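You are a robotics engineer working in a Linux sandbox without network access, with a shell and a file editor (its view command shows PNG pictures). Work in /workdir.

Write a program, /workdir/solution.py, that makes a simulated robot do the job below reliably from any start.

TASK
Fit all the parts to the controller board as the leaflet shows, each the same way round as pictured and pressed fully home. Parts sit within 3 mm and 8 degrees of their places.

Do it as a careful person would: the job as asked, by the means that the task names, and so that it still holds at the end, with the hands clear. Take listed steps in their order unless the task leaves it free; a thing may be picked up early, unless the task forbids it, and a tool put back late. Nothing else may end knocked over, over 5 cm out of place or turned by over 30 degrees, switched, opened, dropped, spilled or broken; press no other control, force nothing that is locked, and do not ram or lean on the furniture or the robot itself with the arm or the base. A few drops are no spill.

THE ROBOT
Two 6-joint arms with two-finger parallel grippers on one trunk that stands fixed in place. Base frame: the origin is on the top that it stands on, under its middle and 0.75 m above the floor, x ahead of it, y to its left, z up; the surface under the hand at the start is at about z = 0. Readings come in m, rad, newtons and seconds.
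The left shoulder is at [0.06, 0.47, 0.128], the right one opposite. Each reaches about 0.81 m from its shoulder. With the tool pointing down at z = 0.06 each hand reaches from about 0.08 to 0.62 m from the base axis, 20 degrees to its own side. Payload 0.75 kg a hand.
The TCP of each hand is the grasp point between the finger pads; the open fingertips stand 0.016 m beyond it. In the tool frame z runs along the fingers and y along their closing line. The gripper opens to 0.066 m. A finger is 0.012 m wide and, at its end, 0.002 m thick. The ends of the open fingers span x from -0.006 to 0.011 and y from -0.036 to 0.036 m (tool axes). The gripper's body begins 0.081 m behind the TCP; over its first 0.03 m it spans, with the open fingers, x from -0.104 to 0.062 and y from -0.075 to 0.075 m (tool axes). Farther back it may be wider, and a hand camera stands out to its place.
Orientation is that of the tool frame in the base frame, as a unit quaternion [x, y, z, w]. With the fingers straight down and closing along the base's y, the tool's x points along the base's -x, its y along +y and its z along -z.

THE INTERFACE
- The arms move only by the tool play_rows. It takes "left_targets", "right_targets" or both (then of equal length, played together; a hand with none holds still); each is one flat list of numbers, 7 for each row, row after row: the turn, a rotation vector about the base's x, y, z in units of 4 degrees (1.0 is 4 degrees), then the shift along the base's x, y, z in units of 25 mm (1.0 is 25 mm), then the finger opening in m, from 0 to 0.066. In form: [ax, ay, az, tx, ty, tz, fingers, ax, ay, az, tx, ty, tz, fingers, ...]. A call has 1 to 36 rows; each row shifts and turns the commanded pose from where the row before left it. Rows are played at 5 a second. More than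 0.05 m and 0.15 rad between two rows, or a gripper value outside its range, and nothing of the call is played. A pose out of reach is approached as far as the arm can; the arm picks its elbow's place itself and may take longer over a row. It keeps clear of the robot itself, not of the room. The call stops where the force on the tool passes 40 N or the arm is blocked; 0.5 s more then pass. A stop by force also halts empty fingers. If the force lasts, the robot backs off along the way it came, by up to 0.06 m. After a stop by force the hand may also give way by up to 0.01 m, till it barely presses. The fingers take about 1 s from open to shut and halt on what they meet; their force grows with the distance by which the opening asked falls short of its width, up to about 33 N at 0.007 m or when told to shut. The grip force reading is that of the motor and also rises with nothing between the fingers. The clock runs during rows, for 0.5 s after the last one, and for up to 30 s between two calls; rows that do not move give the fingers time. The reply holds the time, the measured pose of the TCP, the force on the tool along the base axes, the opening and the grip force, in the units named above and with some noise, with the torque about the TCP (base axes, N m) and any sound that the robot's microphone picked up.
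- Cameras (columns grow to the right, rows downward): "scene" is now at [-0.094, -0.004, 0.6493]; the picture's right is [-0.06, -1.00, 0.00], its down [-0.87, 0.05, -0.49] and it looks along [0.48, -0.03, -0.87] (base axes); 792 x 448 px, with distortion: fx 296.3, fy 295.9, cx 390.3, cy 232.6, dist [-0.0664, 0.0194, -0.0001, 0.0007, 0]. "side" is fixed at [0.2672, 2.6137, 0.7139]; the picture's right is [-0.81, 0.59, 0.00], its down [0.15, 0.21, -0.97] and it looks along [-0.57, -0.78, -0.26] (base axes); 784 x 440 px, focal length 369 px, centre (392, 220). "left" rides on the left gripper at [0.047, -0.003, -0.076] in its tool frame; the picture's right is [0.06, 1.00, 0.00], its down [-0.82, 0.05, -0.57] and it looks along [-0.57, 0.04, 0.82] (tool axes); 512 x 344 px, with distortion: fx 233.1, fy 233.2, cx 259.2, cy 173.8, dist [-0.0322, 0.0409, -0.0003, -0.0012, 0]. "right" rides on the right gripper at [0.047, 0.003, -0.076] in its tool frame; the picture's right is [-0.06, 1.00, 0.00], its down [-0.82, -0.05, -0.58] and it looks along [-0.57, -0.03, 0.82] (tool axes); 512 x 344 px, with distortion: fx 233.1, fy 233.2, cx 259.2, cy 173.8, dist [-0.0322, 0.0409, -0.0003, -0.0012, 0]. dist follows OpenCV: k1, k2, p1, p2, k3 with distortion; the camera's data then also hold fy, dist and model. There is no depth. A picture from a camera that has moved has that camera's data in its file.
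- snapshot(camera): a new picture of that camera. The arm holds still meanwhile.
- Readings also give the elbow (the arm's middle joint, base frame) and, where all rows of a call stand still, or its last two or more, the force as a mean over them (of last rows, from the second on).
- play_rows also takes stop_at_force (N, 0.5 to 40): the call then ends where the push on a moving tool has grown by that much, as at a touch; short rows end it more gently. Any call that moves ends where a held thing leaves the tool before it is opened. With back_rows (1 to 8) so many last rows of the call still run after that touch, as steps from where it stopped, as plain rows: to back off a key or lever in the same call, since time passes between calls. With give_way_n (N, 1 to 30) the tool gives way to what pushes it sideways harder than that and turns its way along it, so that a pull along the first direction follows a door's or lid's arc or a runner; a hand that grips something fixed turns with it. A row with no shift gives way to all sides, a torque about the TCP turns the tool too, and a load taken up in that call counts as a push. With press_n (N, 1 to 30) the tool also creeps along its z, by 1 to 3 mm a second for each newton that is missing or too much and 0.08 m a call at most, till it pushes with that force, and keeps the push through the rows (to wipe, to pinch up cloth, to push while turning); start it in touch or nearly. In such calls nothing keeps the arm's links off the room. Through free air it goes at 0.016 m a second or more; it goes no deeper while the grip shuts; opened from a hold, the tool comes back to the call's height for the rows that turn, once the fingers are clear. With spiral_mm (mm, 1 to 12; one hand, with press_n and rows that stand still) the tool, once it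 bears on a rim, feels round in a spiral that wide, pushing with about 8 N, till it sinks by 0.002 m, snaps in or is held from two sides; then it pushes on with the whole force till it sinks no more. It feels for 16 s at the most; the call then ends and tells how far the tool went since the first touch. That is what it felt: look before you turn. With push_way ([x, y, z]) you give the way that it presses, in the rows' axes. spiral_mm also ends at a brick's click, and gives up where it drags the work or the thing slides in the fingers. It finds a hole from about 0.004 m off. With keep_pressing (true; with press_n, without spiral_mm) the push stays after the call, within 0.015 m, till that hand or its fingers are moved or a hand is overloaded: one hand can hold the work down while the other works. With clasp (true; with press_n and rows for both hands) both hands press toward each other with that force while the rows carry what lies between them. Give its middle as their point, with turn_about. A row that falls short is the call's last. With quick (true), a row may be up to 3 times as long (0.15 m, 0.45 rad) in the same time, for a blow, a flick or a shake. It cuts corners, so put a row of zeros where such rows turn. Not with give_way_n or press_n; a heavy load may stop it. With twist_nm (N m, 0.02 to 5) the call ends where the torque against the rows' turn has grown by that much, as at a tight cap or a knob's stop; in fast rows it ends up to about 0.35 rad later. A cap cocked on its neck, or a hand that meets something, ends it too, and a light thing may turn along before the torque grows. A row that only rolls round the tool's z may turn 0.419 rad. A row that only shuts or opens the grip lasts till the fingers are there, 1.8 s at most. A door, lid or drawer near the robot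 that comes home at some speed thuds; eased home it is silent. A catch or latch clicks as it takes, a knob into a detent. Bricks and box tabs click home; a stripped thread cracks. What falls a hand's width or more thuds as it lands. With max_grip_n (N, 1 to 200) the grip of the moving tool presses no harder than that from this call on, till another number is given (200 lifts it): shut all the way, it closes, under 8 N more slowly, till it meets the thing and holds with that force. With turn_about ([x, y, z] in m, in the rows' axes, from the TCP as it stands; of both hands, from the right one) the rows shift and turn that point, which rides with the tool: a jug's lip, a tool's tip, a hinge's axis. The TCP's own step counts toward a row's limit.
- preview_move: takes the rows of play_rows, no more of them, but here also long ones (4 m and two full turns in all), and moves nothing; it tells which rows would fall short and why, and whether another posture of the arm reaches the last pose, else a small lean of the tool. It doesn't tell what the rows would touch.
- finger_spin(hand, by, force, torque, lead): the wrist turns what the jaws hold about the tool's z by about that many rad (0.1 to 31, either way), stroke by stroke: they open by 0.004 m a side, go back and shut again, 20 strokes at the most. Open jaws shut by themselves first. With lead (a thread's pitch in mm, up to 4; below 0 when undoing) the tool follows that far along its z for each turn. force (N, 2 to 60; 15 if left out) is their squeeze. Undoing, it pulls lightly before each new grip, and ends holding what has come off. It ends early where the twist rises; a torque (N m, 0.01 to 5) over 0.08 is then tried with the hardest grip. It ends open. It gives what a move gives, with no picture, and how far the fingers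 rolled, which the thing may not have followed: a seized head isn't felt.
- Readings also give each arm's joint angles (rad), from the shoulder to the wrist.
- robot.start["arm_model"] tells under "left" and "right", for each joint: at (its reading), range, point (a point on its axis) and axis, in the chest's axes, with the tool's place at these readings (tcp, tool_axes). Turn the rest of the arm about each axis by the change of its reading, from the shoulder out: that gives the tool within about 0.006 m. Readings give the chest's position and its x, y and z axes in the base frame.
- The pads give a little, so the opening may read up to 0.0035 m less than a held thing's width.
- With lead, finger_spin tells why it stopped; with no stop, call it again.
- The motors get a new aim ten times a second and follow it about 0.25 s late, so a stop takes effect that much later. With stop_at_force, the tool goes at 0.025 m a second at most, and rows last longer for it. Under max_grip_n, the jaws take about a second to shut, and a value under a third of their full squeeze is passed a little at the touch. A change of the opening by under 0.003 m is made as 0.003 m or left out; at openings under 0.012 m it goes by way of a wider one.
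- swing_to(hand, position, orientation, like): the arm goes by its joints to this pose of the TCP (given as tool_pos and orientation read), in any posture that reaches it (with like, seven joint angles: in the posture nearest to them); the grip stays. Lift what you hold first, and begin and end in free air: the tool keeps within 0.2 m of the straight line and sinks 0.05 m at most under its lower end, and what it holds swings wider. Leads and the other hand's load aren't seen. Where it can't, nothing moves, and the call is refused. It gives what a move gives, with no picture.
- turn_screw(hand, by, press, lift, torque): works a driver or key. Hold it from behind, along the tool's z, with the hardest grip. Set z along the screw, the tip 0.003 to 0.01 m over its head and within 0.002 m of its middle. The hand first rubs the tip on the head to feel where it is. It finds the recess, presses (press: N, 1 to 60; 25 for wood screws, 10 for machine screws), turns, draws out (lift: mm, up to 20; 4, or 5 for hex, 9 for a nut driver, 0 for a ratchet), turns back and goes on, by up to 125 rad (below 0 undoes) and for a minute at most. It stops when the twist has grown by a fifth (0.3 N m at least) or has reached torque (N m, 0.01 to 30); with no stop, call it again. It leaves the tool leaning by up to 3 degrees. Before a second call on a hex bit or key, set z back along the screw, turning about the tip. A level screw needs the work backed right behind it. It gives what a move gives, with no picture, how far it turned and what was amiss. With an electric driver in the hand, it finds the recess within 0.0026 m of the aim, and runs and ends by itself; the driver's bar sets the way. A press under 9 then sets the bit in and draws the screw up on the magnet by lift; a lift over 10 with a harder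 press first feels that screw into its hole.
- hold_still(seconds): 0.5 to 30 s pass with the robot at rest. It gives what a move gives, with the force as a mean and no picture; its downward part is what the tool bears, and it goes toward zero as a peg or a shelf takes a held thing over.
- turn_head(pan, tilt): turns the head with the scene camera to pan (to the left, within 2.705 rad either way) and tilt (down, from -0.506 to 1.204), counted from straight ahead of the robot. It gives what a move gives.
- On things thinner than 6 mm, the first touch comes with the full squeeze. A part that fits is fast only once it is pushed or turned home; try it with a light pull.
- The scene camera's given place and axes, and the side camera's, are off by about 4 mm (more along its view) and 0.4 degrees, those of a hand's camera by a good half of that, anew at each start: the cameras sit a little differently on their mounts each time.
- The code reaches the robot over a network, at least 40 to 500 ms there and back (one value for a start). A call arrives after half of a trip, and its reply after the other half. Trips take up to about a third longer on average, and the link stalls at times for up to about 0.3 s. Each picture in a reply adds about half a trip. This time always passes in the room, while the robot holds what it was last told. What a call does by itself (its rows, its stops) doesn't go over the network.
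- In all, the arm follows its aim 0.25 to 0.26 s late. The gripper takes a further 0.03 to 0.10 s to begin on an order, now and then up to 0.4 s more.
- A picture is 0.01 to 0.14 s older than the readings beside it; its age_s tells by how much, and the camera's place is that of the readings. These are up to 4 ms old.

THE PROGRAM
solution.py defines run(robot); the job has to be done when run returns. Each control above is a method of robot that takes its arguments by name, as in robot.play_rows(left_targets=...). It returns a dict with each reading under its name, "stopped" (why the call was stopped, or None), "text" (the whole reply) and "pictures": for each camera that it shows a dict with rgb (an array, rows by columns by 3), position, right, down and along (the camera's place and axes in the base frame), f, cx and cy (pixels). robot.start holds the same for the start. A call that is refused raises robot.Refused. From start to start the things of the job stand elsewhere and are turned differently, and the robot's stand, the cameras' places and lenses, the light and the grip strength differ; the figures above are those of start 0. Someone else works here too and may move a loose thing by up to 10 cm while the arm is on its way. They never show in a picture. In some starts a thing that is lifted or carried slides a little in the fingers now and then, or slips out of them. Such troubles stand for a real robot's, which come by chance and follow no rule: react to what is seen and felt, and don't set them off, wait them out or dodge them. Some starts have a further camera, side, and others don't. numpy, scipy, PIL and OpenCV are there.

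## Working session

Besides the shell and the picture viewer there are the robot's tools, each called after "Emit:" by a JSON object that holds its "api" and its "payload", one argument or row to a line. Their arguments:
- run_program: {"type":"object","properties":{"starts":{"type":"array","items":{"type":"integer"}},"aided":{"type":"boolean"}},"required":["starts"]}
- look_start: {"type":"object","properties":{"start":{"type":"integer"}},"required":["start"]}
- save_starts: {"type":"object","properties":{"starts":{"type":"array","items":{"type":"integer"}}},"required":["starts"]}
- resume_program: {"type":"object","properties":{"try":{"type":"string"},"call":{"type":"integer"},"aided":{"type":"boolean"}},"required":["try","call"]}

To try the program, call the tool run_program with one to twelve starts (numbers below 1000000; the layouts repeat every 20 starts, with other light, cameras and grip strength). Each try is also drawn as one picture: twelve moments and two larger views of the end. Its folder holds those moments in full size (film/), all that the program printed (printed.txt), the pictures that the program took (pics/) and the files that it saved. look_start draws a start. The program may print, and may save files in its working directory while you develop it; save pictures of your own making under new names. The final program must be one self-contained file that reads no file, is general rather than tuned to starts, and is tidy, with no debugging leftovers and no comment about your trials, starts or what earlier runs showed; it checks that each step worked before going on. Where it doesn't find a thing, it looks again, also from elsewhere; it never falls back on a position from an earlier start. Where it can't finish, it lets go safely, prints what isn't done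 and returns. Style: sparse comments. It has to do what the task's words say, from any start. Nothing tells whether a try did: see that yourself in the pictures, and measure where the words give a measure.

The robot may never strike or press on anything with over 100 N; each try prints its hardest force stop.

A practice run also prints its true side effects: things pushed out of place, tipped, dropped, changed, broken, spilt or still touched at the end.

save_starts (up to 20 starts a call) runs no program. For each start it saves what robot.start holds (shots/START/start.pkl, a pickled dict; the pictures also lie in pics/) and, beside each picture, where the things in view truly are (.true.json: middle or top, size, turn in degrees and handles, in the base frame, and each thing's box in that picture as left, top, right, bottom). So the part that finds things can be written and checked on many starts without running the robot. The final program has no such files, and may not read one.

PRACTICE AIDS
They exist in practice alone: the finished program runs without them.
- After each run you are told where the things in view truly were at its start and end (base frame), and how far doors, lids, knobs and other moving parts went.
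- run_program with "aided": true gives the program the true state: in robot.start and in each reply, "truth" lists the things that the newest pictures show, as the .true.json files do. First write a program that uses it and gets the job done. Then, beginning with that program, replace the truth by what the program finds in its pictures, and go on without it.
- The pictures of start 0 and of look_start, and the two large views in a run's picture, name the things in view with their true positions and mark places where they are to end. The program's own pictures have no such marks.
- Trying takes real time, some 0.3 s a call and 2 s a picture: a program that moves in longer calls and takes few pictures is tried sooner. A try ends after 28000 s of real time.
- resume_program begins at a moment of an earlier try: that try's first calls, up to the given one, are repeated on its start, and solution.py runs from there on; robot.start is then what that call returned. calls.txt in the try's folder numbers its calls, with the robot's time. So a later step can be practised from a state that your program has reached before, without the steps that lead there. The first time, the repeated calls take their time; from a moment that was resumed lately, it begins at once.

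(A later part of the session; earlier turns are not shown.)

Emit:
{"api": "run_program", "payload": {
  "starts": [50,55,57,42,47,49,51,58,45,59,52,46],
  "aided": true
}}

```text
start 50: the program ran to its end; ended at 1716 s after 702 calls; force stops 0; side effects: none; picture: runs/039_start50/film.png
truly, at the start (base frame, m): processor module middle [0.314, 0.063, 0.014], turned -5.0 degrees; driver module middle [0.386, 0.25, 0.01], turned 138.0 degrees; driver module middle [0.279, 0.1, 0.022], turned -90.0 degrees; driver module middle [0.332, 0.251, 0.012], turned 117.0 degrees; plug-in relay middle [0.271, -0.331, 0.014], turned -7.0 degrees; plug-in relay middle [0.344, -0.27, 0.014], turned -175.0 degrees; blade fuse middle [0.356, 0.051, 0.008], turned 103.0 degrees; blade fuse middle [0.375, 0.15, 0.008], turned -99.0 degrees; terminal plug middle [0.354, -0.339, 0.013], turned -13.0 degrees; terminal plug middle [0.385, -0.208, 0.013], turned 4.0 degrees; terminal plug middle [0.299, -0.284, 0.013], turned 36.0 degrees; power plug middle [0.403, -0.384, 0.006], turned -95.0 degrees; speed knob middle [0.222, -0.175, 0.014], turned -70.0 degrees; controller board middle [0.325, -0.07, 0.023], turned -90.0 degrees; controller kit board middle [0.325, -0.07, 0.008], turned -90.0 degrees; controller leaflet middle [0.59, -0.088, 0.133], turned -88.0 degrees
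truly, at the end (base frame, m): processor module middle [0.323, -0.016, 0.033], turned -89.0 degrees; driver module middle [0.366, -0.051, 0.036], turned -90.0 degrees; driver module middle [0.367, -0.009, 0.036], turned -90.0 degrees; driver module middle [0.367, -0.093, 0.036], turned -90.0 degrees; plug-in relay middle [0.323, -0.137, 0.04], turned -90.0 degrees; plug-in relay middle [0.367, -0.137, 0.04], turned -89.0 degrees; blade fuse middle [0.323, -0.066, 0.034], turned -90.0 degrees; blade fuse middle [0.324, -0.101, 0.034], turned -89.0 degrees; terminal plug middle [0.281, -0.081, 0.035], turned -90.0 degrees; terminal plug middle [0.281, -0.005, 0.035], turned -90.0 degrees; terminal plug middle [0.281, -0.043, 0.035], turned -90.0 degrees; power plug middle [0.282, -0.113, 0.035], turned -90.0 degrees; speed knob middle [0.282, -0.143, 0.037], turned -72.0 degrees; test lead middle [0.204, 0.437, 0.009]; test lead middle [0.288, 0.437, 0.009]; test lead middle [0.372, 0.437, 0.009]
processor at (-55, 0): fitted
driver at (-62, 43.1): fitted
driver at (-20, 43.1): fitted
driver at (22, 43.1): fitted
relay at (66, 43.1): fitted
relay at (66, 0): fitted
red fuse at (-5, 0): fitted
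blue fuse at (30, 0): fitted
terminal at (-66, -42.1): fitted
terminal at (-28, -42.1): fitted
terminal at (10, -42.1): fitted
power at (42, -42.1): fitted
knob at (72.1, -42.1): fitted

start 55: the program ran to its end; ended at 1989 s after 795 calls; force stops 0; side effects: none; picture: runs/039_start55/film.png
truly, at the start (base frame, m): processor module middle [0.331, 0.202, 0.014], turned 2.0 degrees; driver module middle [0.277, 0.11, 0.023], turned 92.0 degrees; driver module middle [0.404, 0.157, 0.014], turned -37.0 degrees; driver module middle [0.379, 0.251, 0.008], turned -154.0 degrees; plug-in relay middle [0.323, -0.394, 0.008], turned 32.0 degrees; plug-in relay middle [0.338, -0.203, 0.014], turned -96.0 degrees; blade fuse middle [0.382, 0.056, 0.008], turned 163.0 degrees; blade fuse middle [0.3, 0.051, 0.008], turned 147.0 degrees; terminal plug middle [0.409, -0.239, 0.013], turned 177.0 degrees; terminal plug middle [0.273, -0.4, 0.007], turned 65.0 degrees; terminal plug middle [0.417, -0.314, 0.013], turned 14.0 degrees; power plug middle [0.37, -0.368, 0.006], turned -167.0 degrees; speed knob middle [0.2, -0.058, 0.008], turned 95.0 degrees; controller board middle [0.325, -0.07, 0.023], turned -90.0 degrees; controller kit board middle [0.325, -0.07, 0.008], turned -90.0 degrees; controller leaflet middle [0.595, 0.048, 0.133], turned -90.0 degrees
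truly, at the end (base frame, m): processor module middle [0.325, -0.013, 0.033], turned -90.0 degrees; driver module middle [0.368, -0.006, 0.036], turned -90.0 degrees; driver module middle [0.368, -0.048, 0.036], turned -90.0 degrees; driver module middle [0.367, -0.09, 0.036], turned -90.0 degrees; plug-in relay middle [0.324, -0.134, 0.04], turned -91.0 degrees; plug-in relay middle [0.367, -0.134, 0.04], turned -90.0 degrees; blade fuse middle [0.325, -0.063, 0.034], turned -90.0 degrees; blade fuse middle [0.324, -0.098, 0.034], turned -90.0 degrees; terminal plug middle [0.283, -0.002, 0.035], turned -90.0 degrees; terminal plug middle [0.282, -0.078, 0.035], turned -90.0 degrees; terminal plug middle [0.283, -0.04, 0.035], turned -90.0 degrees; power plug middle [0.282, -0.11, 0.035], turned -91.0 degrees; speed knob middle [0.282, -0.14, 0.037], turned -166.0 degrees; test lead middle [0.204, 0.437, 0.009]; test lead middle [0.288, 0.437, 0.009]; test lead middle [0.372, 0.437, 0.009]
processor at (-55, 0): fitted
driver at (-62, 43.1): fitted
driver at (-20, 43.1): fitted
driver at (22, 43.1): fitted
relay at (66, 43.1): fitted
relay at (66, 0): fitted
red fuse at (-5, 0): fitted
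blue fuse at (30, 0): fitted
terminal at (-66, -42.1): fitted
terminal at (-28, -42.1): fitted
terminal at (10, -42.1): fitted
power at (42, -42.1): fitted
knob at (72.1, -42.1): fitted

start 57: the program ran to its end; ended at 1843 s after 782 calls; force stops 0; side effects: none; picture: runs/039_start57/film.png
truly, at the start (base frame, m): processor module middle [0.367, 0.255, 0.016], turned 75.0 degrees; driver module middle [0.302, 0.315, 0.014], turned -13.0 degrees; driver module middle [0.359, 0.347, 0.01], turned -147.0 degrees; driver module middle [0.399, 0.378, 0.012], turned -174.0 degrees; plug-in relay middle [0.316, -0.297, 0.008], turned 45.0 degrees; plug-in relay middle [0.417, -0.258, 0.014], turned -95.0 degrees; blade fuse middle [0.333, 0.17, 0.008], turned 6.0 degrees; blade fuse middle [0.412, 0.083, 0.008], turned 88.0 degrees; terminal plug middle [0.295, -0.12, 0.013], turned 33.0 degrees; terminal plug middle [0.289, -0.228, 0.013], turned 45.0 degrees; terminal plug middle [0.421, -0.15, 0.013], turned -160.0 degrees; power plug middle [0.366, -0.27, 0.006], turned -164.0 degrees; speed knob middle [0.21, 0.122, 0.011], turned 92.0 degrees; controller board middle [0.325, 0.03, 0.023], turned -90.0 degrees; controller kit board middle [0.325, 0.03, 0.008], turned -90.0 degrees; controller leaflet middle [0.556, 0.107, 0.133], turned -90.0 degrees
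truly, at the end (base frame, m): processor module middle [0.324, 0.085, 0.033], turned -90.0 degrees; driver module middle [0.367, 0.092, 0.036], turned -90.0 degrees; driver module middle [0.367, 0.05, 0.036], turned -90.0 degrees; driver module middle [0.367, 0.008, 0.036], turned -90.0 degrees; plug-in relay middle [0.324, -0.036, 0.04], turned -89.0 degrees; plug-in relay middle [0.367, -0.036, 0.04], turned -90.0 degrees; blade fuse middle [0.324, 0.035, 0.034], turned -90.0 degrees; blade fuse middle [0.324, 0.0, 0.034], turned -90.0 degrees; terminal plug middle [0.282, 0.096, 0.035], turned -91.0 degrees; terminal plug middle [0.282, 0.02, 0.035], turned -89.0 degrees; terminal plug middle [0.282, 0.058, 0.035], turned -91.0 degrees; power plug middle [0.282, -0.012, 0.035], turned -90.0 degrees; speed knob middle [0.282, -0.042, 0.037], turned 92.0 degrees; test lead middle [0.204, 0.537, 0.009]; orange t-shirt middle [0.365, -0.514, 0.039], its own corners (two of the hem, then the upper outer ends) [[0.37, -0.433, 0.006], [0.388, -0.509, 0.005], [0.267, -0.53, 0.005], [0.438, -0.453, 0.007]], the middle of its top edge [0.312, -0.606, 0.006], 17% lying open; shirt tub middle [0.355, -0.505, 0.04], turned 180.0 degrees
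processor at (-55, 0): fitted
driver at (-62, 43.1): fitted
driver at (-20, 43.1): fitted
driver at (22, 43.1): fitted
relay at (66, 43.1): fitted
relay at (66, 0): fitted
red fuse at (-5, 0): fitted
blue fuse at (30, 0): fitted
terminal at (-66, -42.1): fitted
terminal at (-28, -42.1): fitted
terminal at (10, -42.1): fitted
power at (42, -42.1): fitted
knob at (72.1, -42.1): fitted

start 42: the program ran to its end; ended at 2125 s after 893 calls; force stops 0; side effects: none; picture: runs/039_start42/film.png
truly, at the start (base frame, m): processor module middle [0.346, 0.26, 0.008], turned 118.0 degrees; driver module middle [0.426, 0.07, 0.014], turned 162.0 degrees; driver module middle [0.276, 0.255, 0.008], turned 42.0 degrees; driver module middle [0.453, -0.049, 0.012], turned 96.0 degrees; plug-in relay middle [0.335, 0.068, 0.014], turned 24.0 degrees; plug-in relay middle [0.278, -0.212, 0.014], turned 103.0 degrees; blade fuse middle [0.31, 0.238, 0.002], turned -52.0 degrees; blade fuse middle [0.405, 0.206, 0.008], turned 108.0 degrees; terminal plug middle [0.302, -0.331, 0.013], turned 1.0 degrees; terminal plug middle [0.423, -0.24, 0.013], turned 104.0 degrees; terminal plug middle [0.363, -0.242, 0.013], turned 9.0 degrees; power plug middle [0.39, -0.201, 0.012], turned 163.0 degrees; controller board middle [0.325, -0.07, 0.023], turned -90.0 degrees; controller kit board middle [0.325, -0.07, 0.008], turned -90.0 degrees; controller leaflet middle [0.556, -0.064, 0.133], turned -91.0 degrees; test lead middle [0.372, 0.437, 0.009]
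truly, at the end (base frame, m): terminal plug middle [0.281, -0.081, 0.035], turned -90.0 degrees; terminal plug middle [0.281, -0.005, 0.036], turned -90.0 degrees; power plug middle [0.281, -0.113, 0.035], turned -90.0 degrees; speed knob middle [0.282, -0.143, 0.037], turned 106.0 degrees; test lead middle [0.204, 0.437, 0.009]; test lead middle [0.288, 0.437, 0.009]; test lead middle [0.372, 0.437, 0.009]; test lead middle [0.456, 0.437, 0.009]; controller board middle [0.324, -0.071, 0.023], turned -90.0 degrees; lead board middle [0.456, 0.468, 0.003], turned 0.0 degrees; controller kit board middle [0.325, -0.07, 0.008], turned -90.0 degrees; shirt tub middle [0.355, -0.605, 0.04], turned 180.0 degrees; orange t-shirt middle [0.365, -0.614, 0.039], its own corners (two of the hem, then the upper outer ends) [[0.37, -0.533, 0.006], [0.388, -0.609, 0.005], [0.267, -0.63, 0.005], [0.438, -0.553, 0.007]], the middle of its top edge [0.312, -0.706, 0.006], 17% lying open; test lead middle [0.54, 0.437, 0.009]; controller leaflet middle [0.556, -0.064, 0.133], turned -91.0 degrees
processor at (-55, 0): fitted
driver at (-62, 43.1): fitted
driver at (-20, 43.1): fitted
driver at (22, 43.1): fitted
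relay at (66, 43.1): fitted
relay at (66, 0): fitted
red fuse at (-5, 0): fitted
blue fuse at (30, 0): fitted
terminal at (-66, -42.1): fitted
terminal at (-28, -42.1): fitted
terminal at (10, -42.1): fitted
power at (42, -42.1): fitted
knob at (72.1, -42.1): fitted

start 47: the program ran to its end; ended at 2162 s after 867 calls; force stops 0; side effects: none; picture: runs/039_start47/film.png
truly, at the start (base frame, m): processor module middle [0.295, 0.253, 0.008], turned -120.0 degrees; driver module middle [0.251, 0.243, 0.012], turned -51.0 degrees; driver module middle [0.301, -0.212, 0.014], turned 121.0 degrees; driver module middle [0.276, 0.129, 0.014], turned -170.0 degrees; plug-in relay middle [0.419, -0.353, 0.014], turned 101.0 degrees; plug-in relay middle [0.31, -0.34, 0.014], turned -71.0 degrees; blade fuse middle [0.423, 0.029, 0.008], turned 168.0 degrees; blade fuse middle [0.383, 0.136, 0.008], turned 151.0 degrees; terminal plug middle [0.419, -0.114, 0.013], turned 28.0 degrees; terminal plug middle [0.409, -0.256, 0.013], turned 70.0 degrees; terminal plug middle [0.281, -0.386, 0.007], turned -63.0 degrees; power plug middle [0.414, -0.195, 0.012], turned 75.0 degrees; controller board middle [0.325, -0.07, 0.023], turned -90.0 degrees; controller kit board middle [0.325, -0.07, 0.008], turned -90.0 degrees; controller leaflet middle [0.612, -0.096, 0.133], turned -87.0 degrees; test lead middle [0.288, 0.437, 0.009]
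truly, at the end (base frame, m): plug-in relay middle [0.324, -0.136, 0.04], turned -89.0 degrees; blade fuse middle [0.324, -0.101, 0.034], turned -89.0 degrees; terminal plug middle [0.282, -0.08, 0.035], turned -90.0 degrees; power plug middle [0.282, -0.112, 0.035], turned -89.0 degrees; speed knob middle [0.282, -0.142, 0.037], turned 161.0 degrees; test lead middle [0.204, 0.437, 0.009]; test lead middle [0.288, 0.437, 0.009]; test lead middle [0.372, 0.437, 0.009]; test lead middle [0.456, 0.437, 0.009]; lead board middle [0.456, 0.468, 0.003], turned 0.0 degrees; controller board middle [0.325, -0.07, 0.023], turned -90.0 degrees; controller kit board middle [0.325, -0.07, 0.008], turned -90.0 degrees; shirt tub middle [0.355, -0.605, 0.04], turned 180.0 degrees; orange t-shirt middle [0.365, -0.614, 0.039], its own corners (two of the hem, then the upper outer ends) [[0.37, -0.533, 0.006], [0.388, -0.609, 0.005], [0.267, -0.63, 0.005], [0.438, -0.553, 0.007]], the middle of its top edge [0.312, -0.706, 0.006], 17% lying open; test lead middle [0.54, 0.437, 0.009]
processor at (-55, 0): fitted
driver at (-62, 43.1): fitted
driver at (-20, 43.1): fitted
driver at (22, 43.1): fitted
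relay at (66, 43.1): fitted
relay at (66, 0): fitted
red fuse at (-5, 0): fitted
blue fuse at (30, 0): fitted
terminal at (-66, -42.1): fitted
terminal at (-28, -42.1): fitted
terminal at (10, -42.1): fitted
power at (42, -42.1): fitted
knob at (72.1, -42.1): fitted

start 49: the program ran to its end; ended at 1696 s after 693 calls; force stops 0; side effects: none; picture: runs/039_start49/film.png
truly, at the start (base frame, m): processor module middle [0.325, 0.295, 0.016], turned -64.0 degrees; driver module middle [0.327, 0.229, 0.014], turned 94.0 degrees; driver module middle [0.347, 0.357, 0.012], turned -83.0 degrees; driver module middle [0.371, 0.157, 0.014], turned 162.0 degrees; plug-in relay middle [0.419, -0.119, 0.014], turned -70.0 degrees; plug-in relay middle [0.317, -0.25, 0.014], turned -150.0 degrees; blade fuse middle [0.282, 0.237, 0.008], turned -11.0 degrees; blade fuse middle [0.42, 0.365, 0.002], turned -36.0 degrees; terminal plug middle [0.311, -0.305, 0.007], turned -129.0 degrees; terminal plug middle [0.409, -0.296, 0.007], turned -88.0 degrees; terminal plug middle [0.423, 0.15, 0.013], turned 54.0 degrees; power plug middle [0.353, -0.093, 0.012], turned -19.0 degrees; speed knob middle [0.236, -0.125, 0.014], turned -83.0 degrees; controller board middle [0.325, 0.03, 0.023], turned -90.0 degrees; controller kit board middle [0.325, 0.03, 0.008], turned -90.0 degrees; controller leaflet middle [0.599, 0.102, 0.133], turned -86.0 degrees
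truly, at the end (base frame, m): processor module middle [0.324, 0.086, 0.032], turned -90.0 degrees; driver module middle [0.366, 0.05, 0.036], turned -90.0 degrees; driver module middle [0.367, 0.009, 0.036], turned -90.0 degrees; driver module middle [0.367, 0.092, 0.036], turned -90.0 degrees; plug-in relay middle [0.367, -0.036, 0.04], turned -90.0 degrees; plug-in relay middle [0.324, -0.036, 0.04], turned -91.0 degrees; blade fuse middle [0.324, 0.035, 0.034], turned -90.0 degrees; blade fuse middle [0.324, 0.0, 0.034], turned -90.0 degrees; terminal plug middle [0.282, 0.059, 0.035], turned -90.0 degrees; terminal plug middle [0.282, 0.021, 0.035], turned -90.0 degrees; terminal plug middle [0.282, 0.097, 0.035], turned -90.0 degrees; power plug middle [0.282, -0.012, 0.035], turned -90.0 degrees; speed knob middle [0.282, -0.042, 0.037], turned -83.0 degrees; test lead middle [0.204, 0.537, 0.009]; test lead middle [0.288, 0.537, 0.009]; orange t-shirt middle [0.365, -0.514, 0.039], its own corners (two of the hem, then the upper outer ends) [[0.37, -0.433, 0.006], [0.388, -0.509, 0.005], [0.267, -0.53, 0.005], [0.438, -0.453, 0.007]], the middle of its top edge [0.313, -0.606, 0.006], 17% lying open
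processor at (-55, 0): fitted
driver at (-62, 43.1): fitted
driver at (-20, 43.1): fitted
driver at (22, 43.1): fitted
relay at (66, 43.1): fitted
relay at (66, 0): fitted
red fuse at (-5, 0): fitted
blue fuse at (30, 0): fitted
terminal at (-66, -42.1): fitted
terminal at (-28, -42.1): fitted
terminal at (10, -42.1): fitted
power at (42, -42.1): fitted
knob at (72.1, -42.1): fitted

start 51: the program ran to its end; ended at 1780 s after 772 calls; force stops 0; side effects: none; picture: runs/039_start51/film.png
truly, at the start (base frame, m): processor module middle [0.424, 0.116, 0.014], turned 8.0 degrees; driver module middle [0.367, 0.311, 0.012], turned 132.0 degrees; driver module middle [0.424, 0.02, 0.014], turned -78.0 degrees; plug-in relay middle [0.421, -0.232, 0.014], turned -118.0 degrees; plug-in relay middle [0.298, -0.151, 0.014], turned -91.0 degrees; blade fuse middle [0.329, 0.243, 0.008], turned 91.0 degrees; blade fuse middle [0.421, 0.182, 0.008], turned 105.0 degrees; terminal plug middle [0.363, -0.308, 0.013], turned 155.0 degrees; terminal plug middle [0.28, -0.284, 0.013], turned -88.0 degrees; terminal plug middle [0.312, -0.212, 0.013], turned -73.0 degrees; power plug middle [0.356, -0.196, 0.012], turned -71.0 degrees; speed knob middle [0.227, -0.059, 0.014], turned 140.0 degrees; controller board middle [0.325, -0.02, 0.023], turned -90.0 degrees; controller kit board middle [0.325, -0.02, 0.008], turned -90.0 degrees; controller leaflet middle [0.608, -0.002, 0.133], turned -86.0 degrees; test lead middle [0.372, 0.487, 0.009]
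truly, at the end (base frame, m): processor module middle [0.324, 0.034, 0.033], turned -91.0 degrees; driver module middle [0.367, 0.042, 0.036], turned -91.0 degrees; driver module middle [0.367, 0.0, 0.036], turned -90.0 degrees; plug-in relay middle [0.323, -0.087, 0.04], turned -90.0 degrees; plug-in relay middle [0.366, -0.087, 0.04], turned -90.0 degrees; terminal plug middle [0.282, 0.046, 0.035], turned -90.0 degrees; speed knob middle [0.281, -0.092, 0.037], turned 142.0 degrees; test lead middle [0.204, 0.487, 0.009]; test lead middle [0.288, 0.487, 0.009]; test lead middle [0.372, 0.487, 0.009]; shirt tub middle [0.355, -0.555, 0.04], turned 180.0 degrees; orange t-shirt middle [0.365, -0.564, 0.039], its own corners (two of the hem, then the upper outer ends) [[0.37, -0.483, 0.006], [0.388, -0.559, 0.005], [0.267, -0.58, 0.005], [0.438, -0.503, 0.007]], the middle of its top edge [0.312, -0.656, 0.006], 17% lying open; test lead middle [0.456, 0.487, 0.009]; lead board middle [0.456, 0.518, 0.003], turned 0.0 degrees; controller board middle [0.325, -0.02, 0.023], turned -90.0 degrees; controller kit board middle [0.325, -0.02, 0.008], turned -90.0 degrees
processor at (-55, 0): fitted
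driver at (-62, 43.1): fitted
driver at (-20, 43.1): fitted
driver at (22, 43.1): fitted
relay at (66, 43.1): fitted
relay at (66, 0): fitted
red fuse at (-5, 0): fitted
blue fuse at (30, 0): fitted
terminal at (-66, -42.1): fitted
terminal at (-28, -42.1): fitted
terminal at (10, -42.1): fitted
power at (42, -42.1): fitted
knob at (72.1, -42.1): fitted

start 58: the program ran to its end; ended at 1768 s after 682 calls; force stops 0; side effects: none; picture: runs/039_start58/film.png
truly, at the start (base frame, m): processor module middle [0.379, 0.294, 0.014], turned 174.0 degrees; driver module middle [0.333, 0.2, 0.022], turned -90.0 degrees; driver module middle [0.406, 0.38, 0.012], turned -148.0 degrees; driver module middle [0.32, 0.235, 0.014], turned -10.0 degrees; plug-in relay middle [0.353, -0.097, 0.014], turned 140.0 degrees; plug-in relay middle [0.412, -0.179, 0.014], turned -43.0 degrees; blade fuse middle [0.348, 0.161, 0.008], turned 138.0 degrees; blade fuse middle [0.417, 0.177, 0.008], turned 42.0 degrees; terminal plug middle [0.415, 0.018, 0.013], turned 93.0 degrees; terminal plug middle [0.397, -0.256, 0.013], turned -163.0 degrees; terminal plug middle [0.308, -0.247, 0.013], turned -77.0 degrees; power plug middle [0.295, -0.294, 0.006], turned 2.0 degrees; controller board middle [0.325, 0.03, 0.023], turned -90.0 degrees; controller kit board middle [0.325, 0.03, 0.008], turned -90.0 degrees; controller leaflet middle [0.581, 0.087, 0.133], turned -86.0 degrees; test lead middle [0.372, 0.538, 0.009]
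truly, at the end (base frame, m): driver module middle [0.367, 0.008, 0.036], turned -90.0 degrees; driver module middle [0.367, 0.05, 0.036], turned -90.0 degrees; blade fuse middle [0.324, 0.034, 0.034], turned -90.0 degrees; blade fuse middle [0.324, -0.001, 0.034], turned -90.0 degrees; terminal plug middle [0.282, 0.096, 0.035], turned -90.0 degrees; terminal plug middle [0.282, 0.02, 0.035], turned -90.0 degrees; terminal plug middle [0.282, 0.058, 0.035], turned -90.0 degrees; test lead middle [0.204, 0.537, 0.009]; orange t-shirt middle [0.365, -0.514, 0.039], its own corners (two of the hem, then the upper outer ends) [[0.37, -0.433, 0.006], [0.388, -0.509, 0.005], [0.267, -0.53, 0.005], [0.438, -0.453, 0.007]], the middle of its top edge [0.313, -0.606, 0.006], 17% lying open; shirt tub middle [0.355, -0.505, 0.04], turned -180.0 degrees; test lead middle [0.288, 0.537, 0.009]; test lead middle [0.372, 0.538, 0.009]; test lead middle [0.456, 0.538, 0.009]; controller board middle [0.325, 0.03, 0.023], turned -90.0 degrees; controller kit board middle [0.325, 0.03, 0.008], turned -90.0 degrees; lead board middle [0.456, 0.568, 0.003], turned 0.0 degrees
processor at (-55, 0): fitted
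driver at (-62, 43.1): fitted
driver at (-20, 43.1): fitted
driver at (22, 43.1): fitted
relay at (66, 43.1): fitted
relay at (66, 0): fitted
red fuse at (-5, 0): fitted
blue fuse at (30, 0): fitted
terminal at (-66, -42.1): fitted
terminal at (-28, -42.1): fitted
terminal at (10, -42.1): fitted
power at (42, -42.1): fitted
knob at (72.1, -42.1): fitted

start 45: the program ran to its end; ended at 1606 s after 696 calls; force stops 0; side effects: none; picture: runs/039_start45/film.png
truly, at the start (base frame, m): processor module middle [0.309, -0.203, 0.014], turned -10.0 degrees; driver module middle [0.419, -0.112, 0.014], turned -68.0 degrees; driver module middle [0.334, 0.059, 0.014], turned -135.0 degrees; driver module middle [0.351, 0.24, 0.012], turned 42.0 degrees; plug-in relay middle [0.303, -0.322, 0.014], turned 30.0 degrees; plug-in relay middle [0.319, -0.262, 0.014], turned 45.0 degrees; blade fuse middle [0.379, 0.249, 0.002], turned -168.0 degrees; blade fuse middle [0.298, 0.259, 0.002], turned 103.0 degrees; terminal plug middle [0.347, -0.332, 0.013], turned 167.0 degrees; terminal plug middle [0.418, -0.236, 0.013], turned -101.0 degrees; power plug middle [0.341, -0.397, 0.006], turned 161.0 degrees; speed knob middle [0.224, -0.201, 0.014], turned -40.0 degrees; controller board middle [0.325, -0.07, 0.023], turned -90.0 degrees; controller kit board middle [0.325, -0.07, 0.008], turned -90.0 degrees; controller leaflet middle [0.617, -0.067, 0.133], turned -89.0 degrees; test lead middle [0.288, 0.437, 0.009]
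truly, at the end (base frame, m): terminal plug middle [0.282, -0.08, 0.035], turned -90.0 degrees; terminal plug middle [0.282, -0.004, 0.035], turned -91.0 degrees; power plug middle [0.282, -0.112, 0.035], turned -90.0 degrees; speed knob middle [0.282, -0.142, 0.037], turned -45.0 degrees; test lead middle [0.204, 0.437, 0.009]; test lead middle [0.288, 0.437, 0.009]; test lead middle [0.372, 0.437, 0.009]; test lead middle [0.456, 0.437, 0.009]; lead board middle [0.456, 0.468, 0.003], turned 0.0 degrees; controller board middle [0.325, -0.07, 0.023], turned -90.0 degrees; shirt tub middle [0.355, -0.605, 0.04], turned 180.0 degrees; orange t-shirt middle [0.365, -0.614, 0.039], its own corners (two of the hem, then the upper outer ends) [[0.37, -0.533, 0.006], [0.388, -0.609, 0.005], [0.267, -0.63, 0.005], [0.438, -0.553, 0.007]], the middle of its top edge [0.312, -0.706, 0.006], 17% lying open; controller kit board middle [0.325, -0.07, 0.008], turned -90.0 degrees; test lead middle [0.54, 0.437, 0.009]; pancake stepper middle [0.29, 0.236, -0.191], turned -90.0 degrees; blue tray middle [0.293, -0.27, -0.254], turned -90.0 degrees
truly, parts that move: brown mailer right front ear turns from 90 (shut) to 0 (open) degrees: -0 at the start, -0 to -0 on the way, -0 at the end; brown mailer front wall turns from 90 (shut) to 0 (open) degrees: 0 at the start, 0 to 0 on the way, 0 at the end; brown mailer left front ear turns from 90 (shut) to 0 (open) degrees: -0 at the start, -0 to -0 on the way, -0 at the end
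processor at (-55, 0): fitted
driver at (-62, 43.1): fitted
driver at (-20, 43.1): fitted
driver at (22, 43.1): fitted
relay at (66, 43.1): fitted
relay at (66, 0): fitted
red fuse at (-5, 0): fitted
blue fuse at (30, 0): fitted
terminal at (-66, -42.1): fitted
terminal at (-28, -42.1): fitted
terminal at (10, -42.1): fitted
power at (42, -42.1): fitted
knob at (72.1, -42.1): fitted

start 59: the program ran to its end; ended at 1765 s after 784 calls; force stops 0; side effects: none; picture: runs/039_start59/film.png
truly, at the start (base frame, m): processor module middle [0.39, 0.245, 0.008], turned 136.0 degrees; driver module middle [0.319, 0.139, 0.014], turned -55.0 degrees; driver module middle [0.358, 0.142, 0.014], turned 64.0 degrees; driver module middle [0.415, 0.14, 0.014], turned 51.0 degrees; plug-in relay middle [0.424, 0.019, 0.014], turned -100.0 degrees; plug-in relay middle [0.398, -0.355, 0.014], turned -4.0 degrees; blade fuse middle [0.296, 0.26, 0.002], turned 172.0 degrees; blade fuse middle [0.424, 0.089, 0.008], turned -176.0 degrees; terminal plug middle [0.287, -0.384, 0.007], turned -155.0 degrees; terminal plug middle [0.372, -0.209, 0.013], turned 92.0 degrees; terminal plug middle [0.36, -0.343, 0.013], turned -32.0 degrees; power plug middle [0.388, -0.402, 0.006], turned -177.0 degrees; controller board middle [0.325, -0.07, 0.023], turned -90.0 degrees; controller kit board middle [0.325, -0.07, 0.008], turned -90.0 degrees; controller leaflet middle [0.586, -0.168, 0.133], turned -94.0 degrees; test lead middle [0.288, 0.437, 0.009]
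truly, at the end (base frame, m): processor module middle [0.324, -0.015, 0.033], turned -90.0 degrees; plug-in relay middle [0.367, -0.137, 0.04], turned -91.0 degrees; plug-in relay middle [0.324, -0.137, 0.04], turned -91.0 degrees; blade fuse middle [0.324, -0.066, 0.034], turned -92.0 degrees; blade fuse middle [0.324, -0.101, 0.034], turned -90.0 degrees; terminal plug middle [0.282, -0.081, 0.035], turned -91.0 degrees; terminal plug middle [0.282, -0.043, 0.035], turned -90.0 degrees; power plug middle [0.282, -0.113, 0.035], turned -91.0 degrees; speed knob middle [0.282, -0.142, 0.037], turned 15.0 degrees; test lead middle [0.204, 0.437, 0.009]; test lead middle [0.288, 0.437, 0.009]; test lead middle [0.372, 0.437, 0.009]; test lead middle [0.456, 0.437, 0.009]; lead board middle [0.456, 0.468, 0.003], turned 0.0 degrees; controller board middle [0.325, -0.07, 0.023], turned -90.0 degrees; shirt tub middle [0.355, -0.605, 0.04], turned 180.0 degrees
processor at (-55, 0): fitted
driver at (-62, 43.1): fitted
driver at (-20, 43.1): fitted
driver at (22, 43.1): fitted
relay at (66, 43.1): fitted
relay at (66, 0): fitted
red fuse at (-5, 0): fitted
blue fuse at (30, 0): fitted
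terminal at (-66, -42.1): fitted
terminal at (-28, -42.1): fitted
terminal at (10, -42.1): fitted
power at (42, -42.1): fitted
knob at (72.1, -42.1): fitted

start 52: the program ran to its end; ended at 1779 s after 804 calls; force stops 0; side effects: none; picture: runs/039_start52/film.png
truly, at the start (base frame, m): processor module middle [0.387, 0.2, 0.018], turned -90.0 degrees; driver module middle [0.315, 0.388, 0.012], turned 179.0 degrees; driver module middle [0.37, 0.305, 0.014], turned -133.0 degrees; driver module middle [0.354, 0.222, 0.014], turned 81.0 degrees; plug-in relay middle [0.424, 0.022, 0.014], turned -111.0 degrees; plug-in relay middle [0.27, -0.239, 0.014], turned 124.0 degrees; blade fuse middle [0.401, 0.362, 0.002], turned 88.0 degrees; blade fuse middle [0.42, 0.157, 0.008], turned 148.0 degrees; terminal plug middle [0.283, 0.16, 0.013], turned -30.0 degrees; terminal plug middle [0.326, -0.251, 0.013], turned 163.0 degrees; terminal plug middle [0.322, -0.295, 0.007], turned -120.0 degrees; power plug middle [0.269, -0.183, 0.012], turned -100.0 degrees; speed knob middle [0.207, 0.007, 0.008], turned -145.0 degrees; controller board middle [0.325, 0.03, 0.023], turned -90.0 degrees; controller kit board middle [0.325, 0.03, 0.008], turned -90.0 degrees; controller leaflet middle [0.577, 0.105, 0.133], turned -95.0 degrees
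truly, at the end (base frame, m): processor module middle [0.324, 0.085, 0.033], turned -90.0 degrees; driver module middle [0.367, 0.008, 0.036], turned -90.0 degrees; driver module middle [0.367, 0.05, 0.036], turned -90.0 degrees; driver module middle [0.367, 0.092, 0.036], turned -90.0 degrees; plug-in relay middle [0.367, -0.036, 0.04], turned -90.0 degrees; plug-in relay middle [0.324, -0.036, 0.04], turned -89.0 degrees; blade fuse middle [0.324, 0.034, 0.034], turned -90.0 degrees; blade fuse middle [0.324, -0.001, 0.034], turned -90.0 degrees; terminal plug middle [0.282, 0.096, 0.035], turned -90.0 degrees; terminal plug middle [0.282, 0.058, 0.035], turned -90.0 degrees; terminal plug middle [0.282, 0.02, 0.035], turned -90.0 degrees; power plug middle [0.282, -0.012, 0.035], turned -90.0 degrees; speed knob middle [0.282, -0.042, 0.037], turned -156.0 degrees; test lead middle [0.204, 0.537, 0.009]; orange t-shirt middle [0.365, -0.514, 0.039], its own corners (two of the hem, then the upper outer ends) [[0.37, -0.433, 0.006], [0.388, -0.509, 0.005], [0.267, -0.53, 0.005], [0.438, -0.453, 0.007]], the middle of its top edge [0.312, -0.606, 0.006], 17% lying open; shirt tub middle [0.355, -0.505, 0.04], turned 180.0 degrees
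processor at (-55, 0): fitted
driver at (-62, 43.1): fitted
driver at (-20, 43.1): fitted
driver at (22, 43.1): fitted
relay at (66, 43.1): fitted
relay at (66, 0): fitted
red fuse at (-5, 0): fitted
blue fuse at (30, 0): fitted
terminal at (-66, -42.1): fitted
terminal at (-28, -42.1): fitted
terminal at (10, -42.1): fitted
power at (42, -42.1): fitted
knob at (72.1, -42.1): fitted

start 46: the program ran to its end; ended at 1849 s after 749 calls; force stops 0; side effects: none; picture: runs/039_start46/film.png
truly, at the start (base frame, m): processor module middle [0.425, 0.172, 0.014], turned -140.0 degrees; driver module middle [0.302, 0.116, 0.014], turned 112.0 degrees; driver module middle [0.396, 0.241, 0.008], turned 75.0 degrees; driver module middle [0.283, 0.228, 0.01], turned 22.0 degrees; plug-in relay middle [0.275, -0.346, 0.014], turned -40.0 degrees; plug-in relay middle [0.321, -0.355, 0.014], turned 107.0 degrees; blade fuse middle [0.416, 0.09, 0.008], turned 107.0 degrees; blade fuse middle [0.361, 0.106, 0.008], turned 95.0 degrees; terminal plug middle [0.38, -0.333, 0.013], turned 0.0 degrees; terminal plug middle [0.394, -0.373, 0.008], turned -25.0 degrees; terminal plug middle [0.416, -0.231, 0.013], turned -156.0 degrees; power plug middle [0.414, -0.304, 0.012], turned 126.0 degrees; speed knob middle [0.224, -0.013, 0.014], turned -178.0 degrees; controller board middle [0.325, -0.07, 0.023], turned -90.0 degrees; controller kit board middle [0.325, -0.07, 0.008], turned -90.0 degrees; controller leaflet middle [0.561, -0.137, 0.133], turned -93.0 degrees
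truly, at the end (base frame, m): processor module middle [0.325, -0.014, 0.033], turned -90.0 degrees; driver module middle [0.368, -0.008, 0.036], turned -90.0 degrees; driver module middle [0.367, -0.091, 0.036], turned -90.0 degrees; driver module middle [0.367, -0.05, 0.036], turned -89.0 degrees; plug-in relay middle [0.324, -0.136, 0.04], turned -89.0 degrees; plug-in relay middle [0.367, -0.136, 0.04], turned -89.0 degrees; blade fuse middle [0.325, -0.065, 0.034], turned -89.0 degrees; blade fuse middle [0.325, -0.1, 0.034], turned -89.0 degrees; terminal plug middle [0.283, -0.042, 0.035], turned -89.0 degrees; terminal plug middle [0.282, -0.08, 0.036], turned -90.0 degrees; terminal plug middle [0.282, -0.004, 0.035], turned -90.0 degrees; power plug middle [0.283, -0.112, 0.035], turned -89.0 degrees; speed knob middle [0.283, -0.142, 0.037], turned -173.0 degrees; test lead middle [0.204, 0.437, 0.009]; test lead middle [0.288, 0.437, 0.009]; test lead middle [0.372, 0.438, 0.009]
truly, parts that move: brown mailer left inner wall turns from 90 (shut) to 0 (open) degrees: 0 at the start, 0 to 0 on the way, 0 at the end
processor at (-55, 0): fitted
driver at (-62, 43.1): fitted
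driver at (-20, 43.1): fitted
driver at (22, 43.1): fitted
relay at (66, 43.1): fitted
relay at (66, 0): fitted
red fuse at (-5, 0): fitted
blue fuse at (30, 0): fitted
terminal at (-66, -42.1): fitted
terminal at (-28, -42.1): fitted
terminal at (10, -42.1): fitted
power at (42, -42.1): fitted
knob at (72.1, -42.1): fitted
```

```bash
cd /workdir; ls; wc -l src/*.py; cat dev/mk.sh; for d in runs/039_*; do echo == $d; grep -E "TROUBLE|STOP" $d/log.txt | head; done
```

```text
__pycache__
dev
pics
runs
shots
solution.py
src
start0
v
   72 src/a_geom.py
   72 src/b_shape.py
   97 src/c_model.py
  197 src/d_view.py
   94 src/e_fit.py
  325 src/f_arm.py
  232 src/g_room.py
  259 src/h_find.py
   84 src/i_seat.py
  478 src/j_job.py
 1910 total
#!/bin/sh
cd /workdir; cat src/*.py dev/devhead.py "$@" > solution.py; python3 -m py_compile solution.py
== runs/039_start42
1116 TROUBLE the fingers can't get at it call 288
1662 TROUBLE was missed by the fingers call 430
1714 TROUBLE was missed by the fingers call 442
2130       call 526 play_rows STOP stopped in row 11 (left hand): the held thing left the tool; the commanded pose is now the measured one
2130 TROUBLE stopped in row 11 (left hand): the held thing left the tool; the commanded pose is now the call 526
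2197 TROUBLE has gone call 539
2239 TROUBLE was missed by the fingers call 547
2297 TROUBLE was missed by the fingers call 559
2428 TROUBLE stands the other way round call 585
== runs/039_start45
== runs/039_start46
 574 TROUBLE has shifted in the fingers call 107
== runs/039_start47
 599 TROUBLE stands the other way round call 119
 701 TROUBLE has shifted in the fingers call 151
1217 TROUBLE won't go in call 274
== runs/039_start49
== runs/039_start50
2790 TROUBLE has shifted in the fingers call 609
== runs/039_start51
 512 TROUBLE was missed by the fingers call 109
 576       call 125 play_rows STOP stopped in row 7 (left hand): the held thing left the tool; the commanded pose is now the measured one
 576 TROUBLE isn't held as it should be call 125
 674 TROUBLE doesn't latch call 153
2009 TROUBLE isn't where it was call 507
2050 TROUBLE has gone call 517
== runs/039_start52
 663 TROUBLE has shifted in the fingers call 139
== runs/039_start55
 568 TROUBLE has shifted in the fingers call 109
 883 TROUBLE has gone call 194
1172 TROUBLE isn't where it was call 277
1367 TROUBLE has shifted in the fingers call 331
== runs/039_start57
1925 TROUBLE has gone call 477
1943 TROUBLE stands the other way round call 481
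3200 TROUBLE the move was refused: row 2 steps farther than a row can; nothing moved call 749
== runs/039_start58
== runs/039_start59
```

```bash
cd /workdir; cat dev/exp_all.py; cat dev/devhead.py 2>/dev/null | head -150; ls dev
```

```text
def main(robot):
    job=Job(robot); job.fit_all(); job.finish()

import pickle,time,os
_lf=open("log.txt","w"); _t0=time.time()
np.set_printoptions(precision=1,suppress=True,linewidth=200)
def log(*a): _lf.write('%4.0f '%(time.time()-_t0)+" ".join(('%.2f'%x if isinstance(x,float) else str(x)) for x in a)+"\n"); _lf.flush()
LIMIT=6500; cv2.setNumThreads(1)
S6=np.array([57.3]*3+[1]*3); ROBOT=None
class Spy:
    def __init__(s,r): s.r=r; s.start=r.start; s.Refused=r.Refused; s.n=0; s.all=[]; s.now=[]; s.t=0; s.see(r.start)
    def see(s,r):
        s.last=r; s.t=r.get('time',s.t)
        if r.get('truth') and r.get('pictures'): s.now=r['truth']; s.all=r['truth']+s.all[:300]
    def __getattr__(s,name):
        def f(**k):
            if time.time()-_t0>LIMIT: raise SystemError('wall limit')
            r=getattr(s.r,name)(**k); s.n+=1; s.see(r)
            if r.get('stopped') or text(r): log('      call',s.n,name,'STOP %s'%r['stopped'] if r.get('stopped') else '',*text(r))
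            return r
        return f
def text(r): return [l[:150] for l in r.get('text','').split('\n') if l and not l.startswith(('left_','right_','chest','head','time','truth','stops so far','stopped in','right joints','left joints'))] if 'time' in r else []
def overlay(v,bodies,chosen,s=2,crop=None,gamma=.8):
    im=(255*(cv2.resize(v.rgb,None,fx=s,fy=s,interpolation=cv2.INTER_CUBIC).clip(0,255)/255)**gamma).astype(np.uint8)[...,::-1].copy()
    if chosen:
        E=Edges(v,bodies,chosen,learn=True,most=1500)
        if E.count:
            tg,w=E.match(E.P,2); uv=v.project(E.P); w=w*np.exp(-(tg-np.sum(uv*E.normal,1))**2)
            for i,u in enumerate(uv): cv2.circle(im,tuple(((u+.5)*s*16-8).astype(int)),10,(0,255,255) if w[i]>.15 else (255,0,255),-1,cv2.LINE_AA,4)
    if crop is not None:
        u=(v.project(np.array(crop[0],float))+.5)*s; im=cv2.getRectSubPix(im,(int(crop[1]*s),)*2,tuple(map(float,np.clip(u,0,[im.shape[1]-1,im.shape[0]-1]))))
    return im[::-1,::-1]
def tag(t): return '%03d_%s'%(ROBOT.n,t)
def show(tag,v,room,part,T,size=120,s=2.5):
    B=room.bodies(); k=room.number(part) if part in room.parts else len(B); B[k:k+1]=[(part.shape,T)]
    os.makedirs('dbg',exist_ok=True); cv2.imwrite(f'dbg/{tag}.jpg',overlay(v,B,[k],s,(apply(T,part.shape.centre),size)))
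START=int(os.getcwd().split('start')[-1]) if 'start' in os.getcwd() else 0
LABEL={'processor':'processor module','driver':'driver module','relay':'plug-in relay','red fuse':'blade fuse','blue fuse':'blade fuse','terminal':'terminal plug','power':'power plug','knob':'speed knob'}
def to_kit(c):
    k=[np.array(t['centre'][:2])*1000 for t in ROBOT.start['truth'] if t['name']=='controller kit board'][0]
    return np.array([-(c[1]*1000-k[1]),c[0]*1000-k[0]+.9,c[2]*1000])
def truth_of(name,near):
    c=[t for t in ROBOT.now if t['name']==LABEL.get(name,name)]
    return min(c,key=lambda t:norm(to_kit(t['centre'])[:2]-np.array(near[:2]))) if c else None
def vs_truth(part,T):
    m=apply(T,part.shape.centre); t=truth_of(part.name,m)
    if t is None: return ''
    return '| err %s yaw %.0f/%d tilt %.0f/%d'%(m-to_kit(t['centre']),heading(T[:3,0]),wrap(t['yaw']+90),np.arccos(T[2,2].clip(-1,1))/DEG,t['tilt'])
def truth_parts(job):
    seen=[]
    for t in ROBOT.all:
        c=to_kit(t['centre']); n={v:k for k,v in LABEL.items()}.get(t['name'])
        if 'leaflet' in t['name']: job.room.leaflet=shift(c[0],c[1])@rot(EZ,t['yaw']+90)@shift(0,-96)@SHEET_LEAN
        if n and not any(norm(c-p.middle)<8 for p in job.room.parts):
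            R=rot(EZ,t['yaw']+90)@rot(EX,t['tilt'])
            job.room.parts.append(Part(n,shift(*c)@R@shift(*-SHAPES[n].centre)))
def calibrate(job,sides):
    for h in job.hands:
        if h.side not in sides: h.go(h.angles(job.rig.stand@shift(215,.72*SHOULDER[h.side][1],170)@rot(EY,180)),ease=False)
    for h in job.hands[::-1]:
        if h.side not in sides: continue
        s=1 if h.side=='right' else -1
        if len(sides)==2 and s==1: o=job.hands[0]; o.go(o.angles(job.rig.stand@shift(215,340,170)@rot(EY,180)),ease=False)
        if job.active: job.park(job.active)
        for p,yaw,lean in[((70*s,-30,190),0,-10),((90*s,-20,130),40*s,-10),((80*s,-20,90),-50*s,10),((80*s,-110,100),10*s,35),((220*s,-20,110),0,-10)]:
            h.go(h.angles(hand_pose(p,yaw,lean)),ease=False); v=job.look(h)
            if not v.located: log('cal failed',h.side,v.fit.quality)
        job.active=h
def checkpoint(job,**extra):
    d=dict(rig=job.rig.__dict__,hands=[{k:v for k,v in h.__dict__.items() if k not in('robot','rig')} for h in job.hands],
           board=job.room.board,leaflet=job.room.leaflet,parts=[{k:v for k,v in p.__dict__.items() if k!='shape'} for p in job.room.parts],
           active=job.active and job.active.side,sweeps=job.sweeps,load=job.load and (job.load.hand.side,job.room.parts.index(job.load.part),job.load.grasp.__dict__,job.load.G),truth=ROBOT.start.get('truth'),start=START,n=ROBOT.n,**extra)
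    pickle.dump(d,open('ck_%d.pkl'%ROBOT.n,'wb'))
def restore(path):
    global START
    d=pickle.load(open('/workdir/runs/'+path+'.pkl','rb')); job=Job.__new__(Job); job.rig=Rig(); job.rig.__dict__.update(d['rig']); job.room=Room(job.rig)
    job.room.board,job.room.leaflet=d['board'],d['leaflet']; job.hands=[]; ROBOT.n=d['n']; START=d['start']; ROBOT.start=dict(ROBOT.start,truth=d['truth'])
    for p in d['parts']: q=Part(p['name'],p['T']); q.__dict__.update(p); job.room.parts.append(q)
    for s in d['hands']: h=Hand.__new__(Hand); h.__dict__.update(s); h.robot,h.rig=ROBOT,job.rig; job.hands.append(h)
    H={h.side:h for h in job.hands}; job.active=H.get(d['active']); job.sweeps=d['sweeps']; job.load=None
    if d['load']:
        L=job.load=Load.__new__(Load); L.hand,L.part,L.grasp,L.G=H[d['load'][0]],job.room.parts[d['load'][1]],Grasp.__new__(Grasp),d['load'][3]; L.grasp.__dict__.update(d['load'][2])
    return job,d
def run(robot):
    import traceback
    global ROBOT
    ROBOT=Spy(robot)
    try: main(ROBOT)
    except Exception: log(traceback.format_exc()[-1500:])
    log('END calls',ROBOT.n,'t',ROBOT.t,'cpu',time.process_time(),'threads',os.environ.get('OMP_NUM_THREADS'),os.cpu_count(),os.uname()[1])
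004_start5.pkl
004_start7.pkl
base0.py
board.pkl
data.py
dbg.py
devhead.py
exp_a.py
exp_all.py
exp_b.py
exp_c.py
exp_d.py
exp_e.py
exp_f.py
exp_g.py
exp_ident.py
exp_m.py
exp_n.py
exp_p.py
exp_q.py
exp_r.py
exp_s.py
exp_survey.py
exp_t.py
faces.py
finger.pkl
fitboard.py
fitfinger.py
fitparts.py
gt0.pkl
gt1.pkl
gt12.pkl
gt14.pkl
gt15.pkl
gt17.pkl
gt19.pkl
gt2.pkl
gt4.pkl
gt6.pkl
gt8.pkl
gt9.pkl
kin0.py
labels.pkl
layouts.py
lib.py
mk.sh
mont.py
others.py
part_blue.pkl
part_driver.pkl
part_power.pkl
part_processor.pkl
part_red.pkl
part_relay.pkl
part_terminal.pkl
pk.py
rp.py
sfm.py
sfm1.pkl
sfm2.pkl
sfm3.pkl
src_032
t1.py
t10.py
t11.py
t12.py
t13.py
t14.py
t15.py
t16.py
t17.py
t18.py
t19.py
t2.py
t20.py
t21.py
t22.py
t23.py
t24.py
t25.py
t26.py
t27.py
t28.py
t29.py
t3.py
t30.py
t31.py
t32.py
t33.py
t34.py
t35.py
t36.py
t37.py
t38.py
t39.out
t39.py
t4.py
t40.py
t41.py
t42.py
t43.py
t44.py
t44a.out
t44b.out
t45.py
t5.py
t6.py
t7.py
t8.py
t9.py
```

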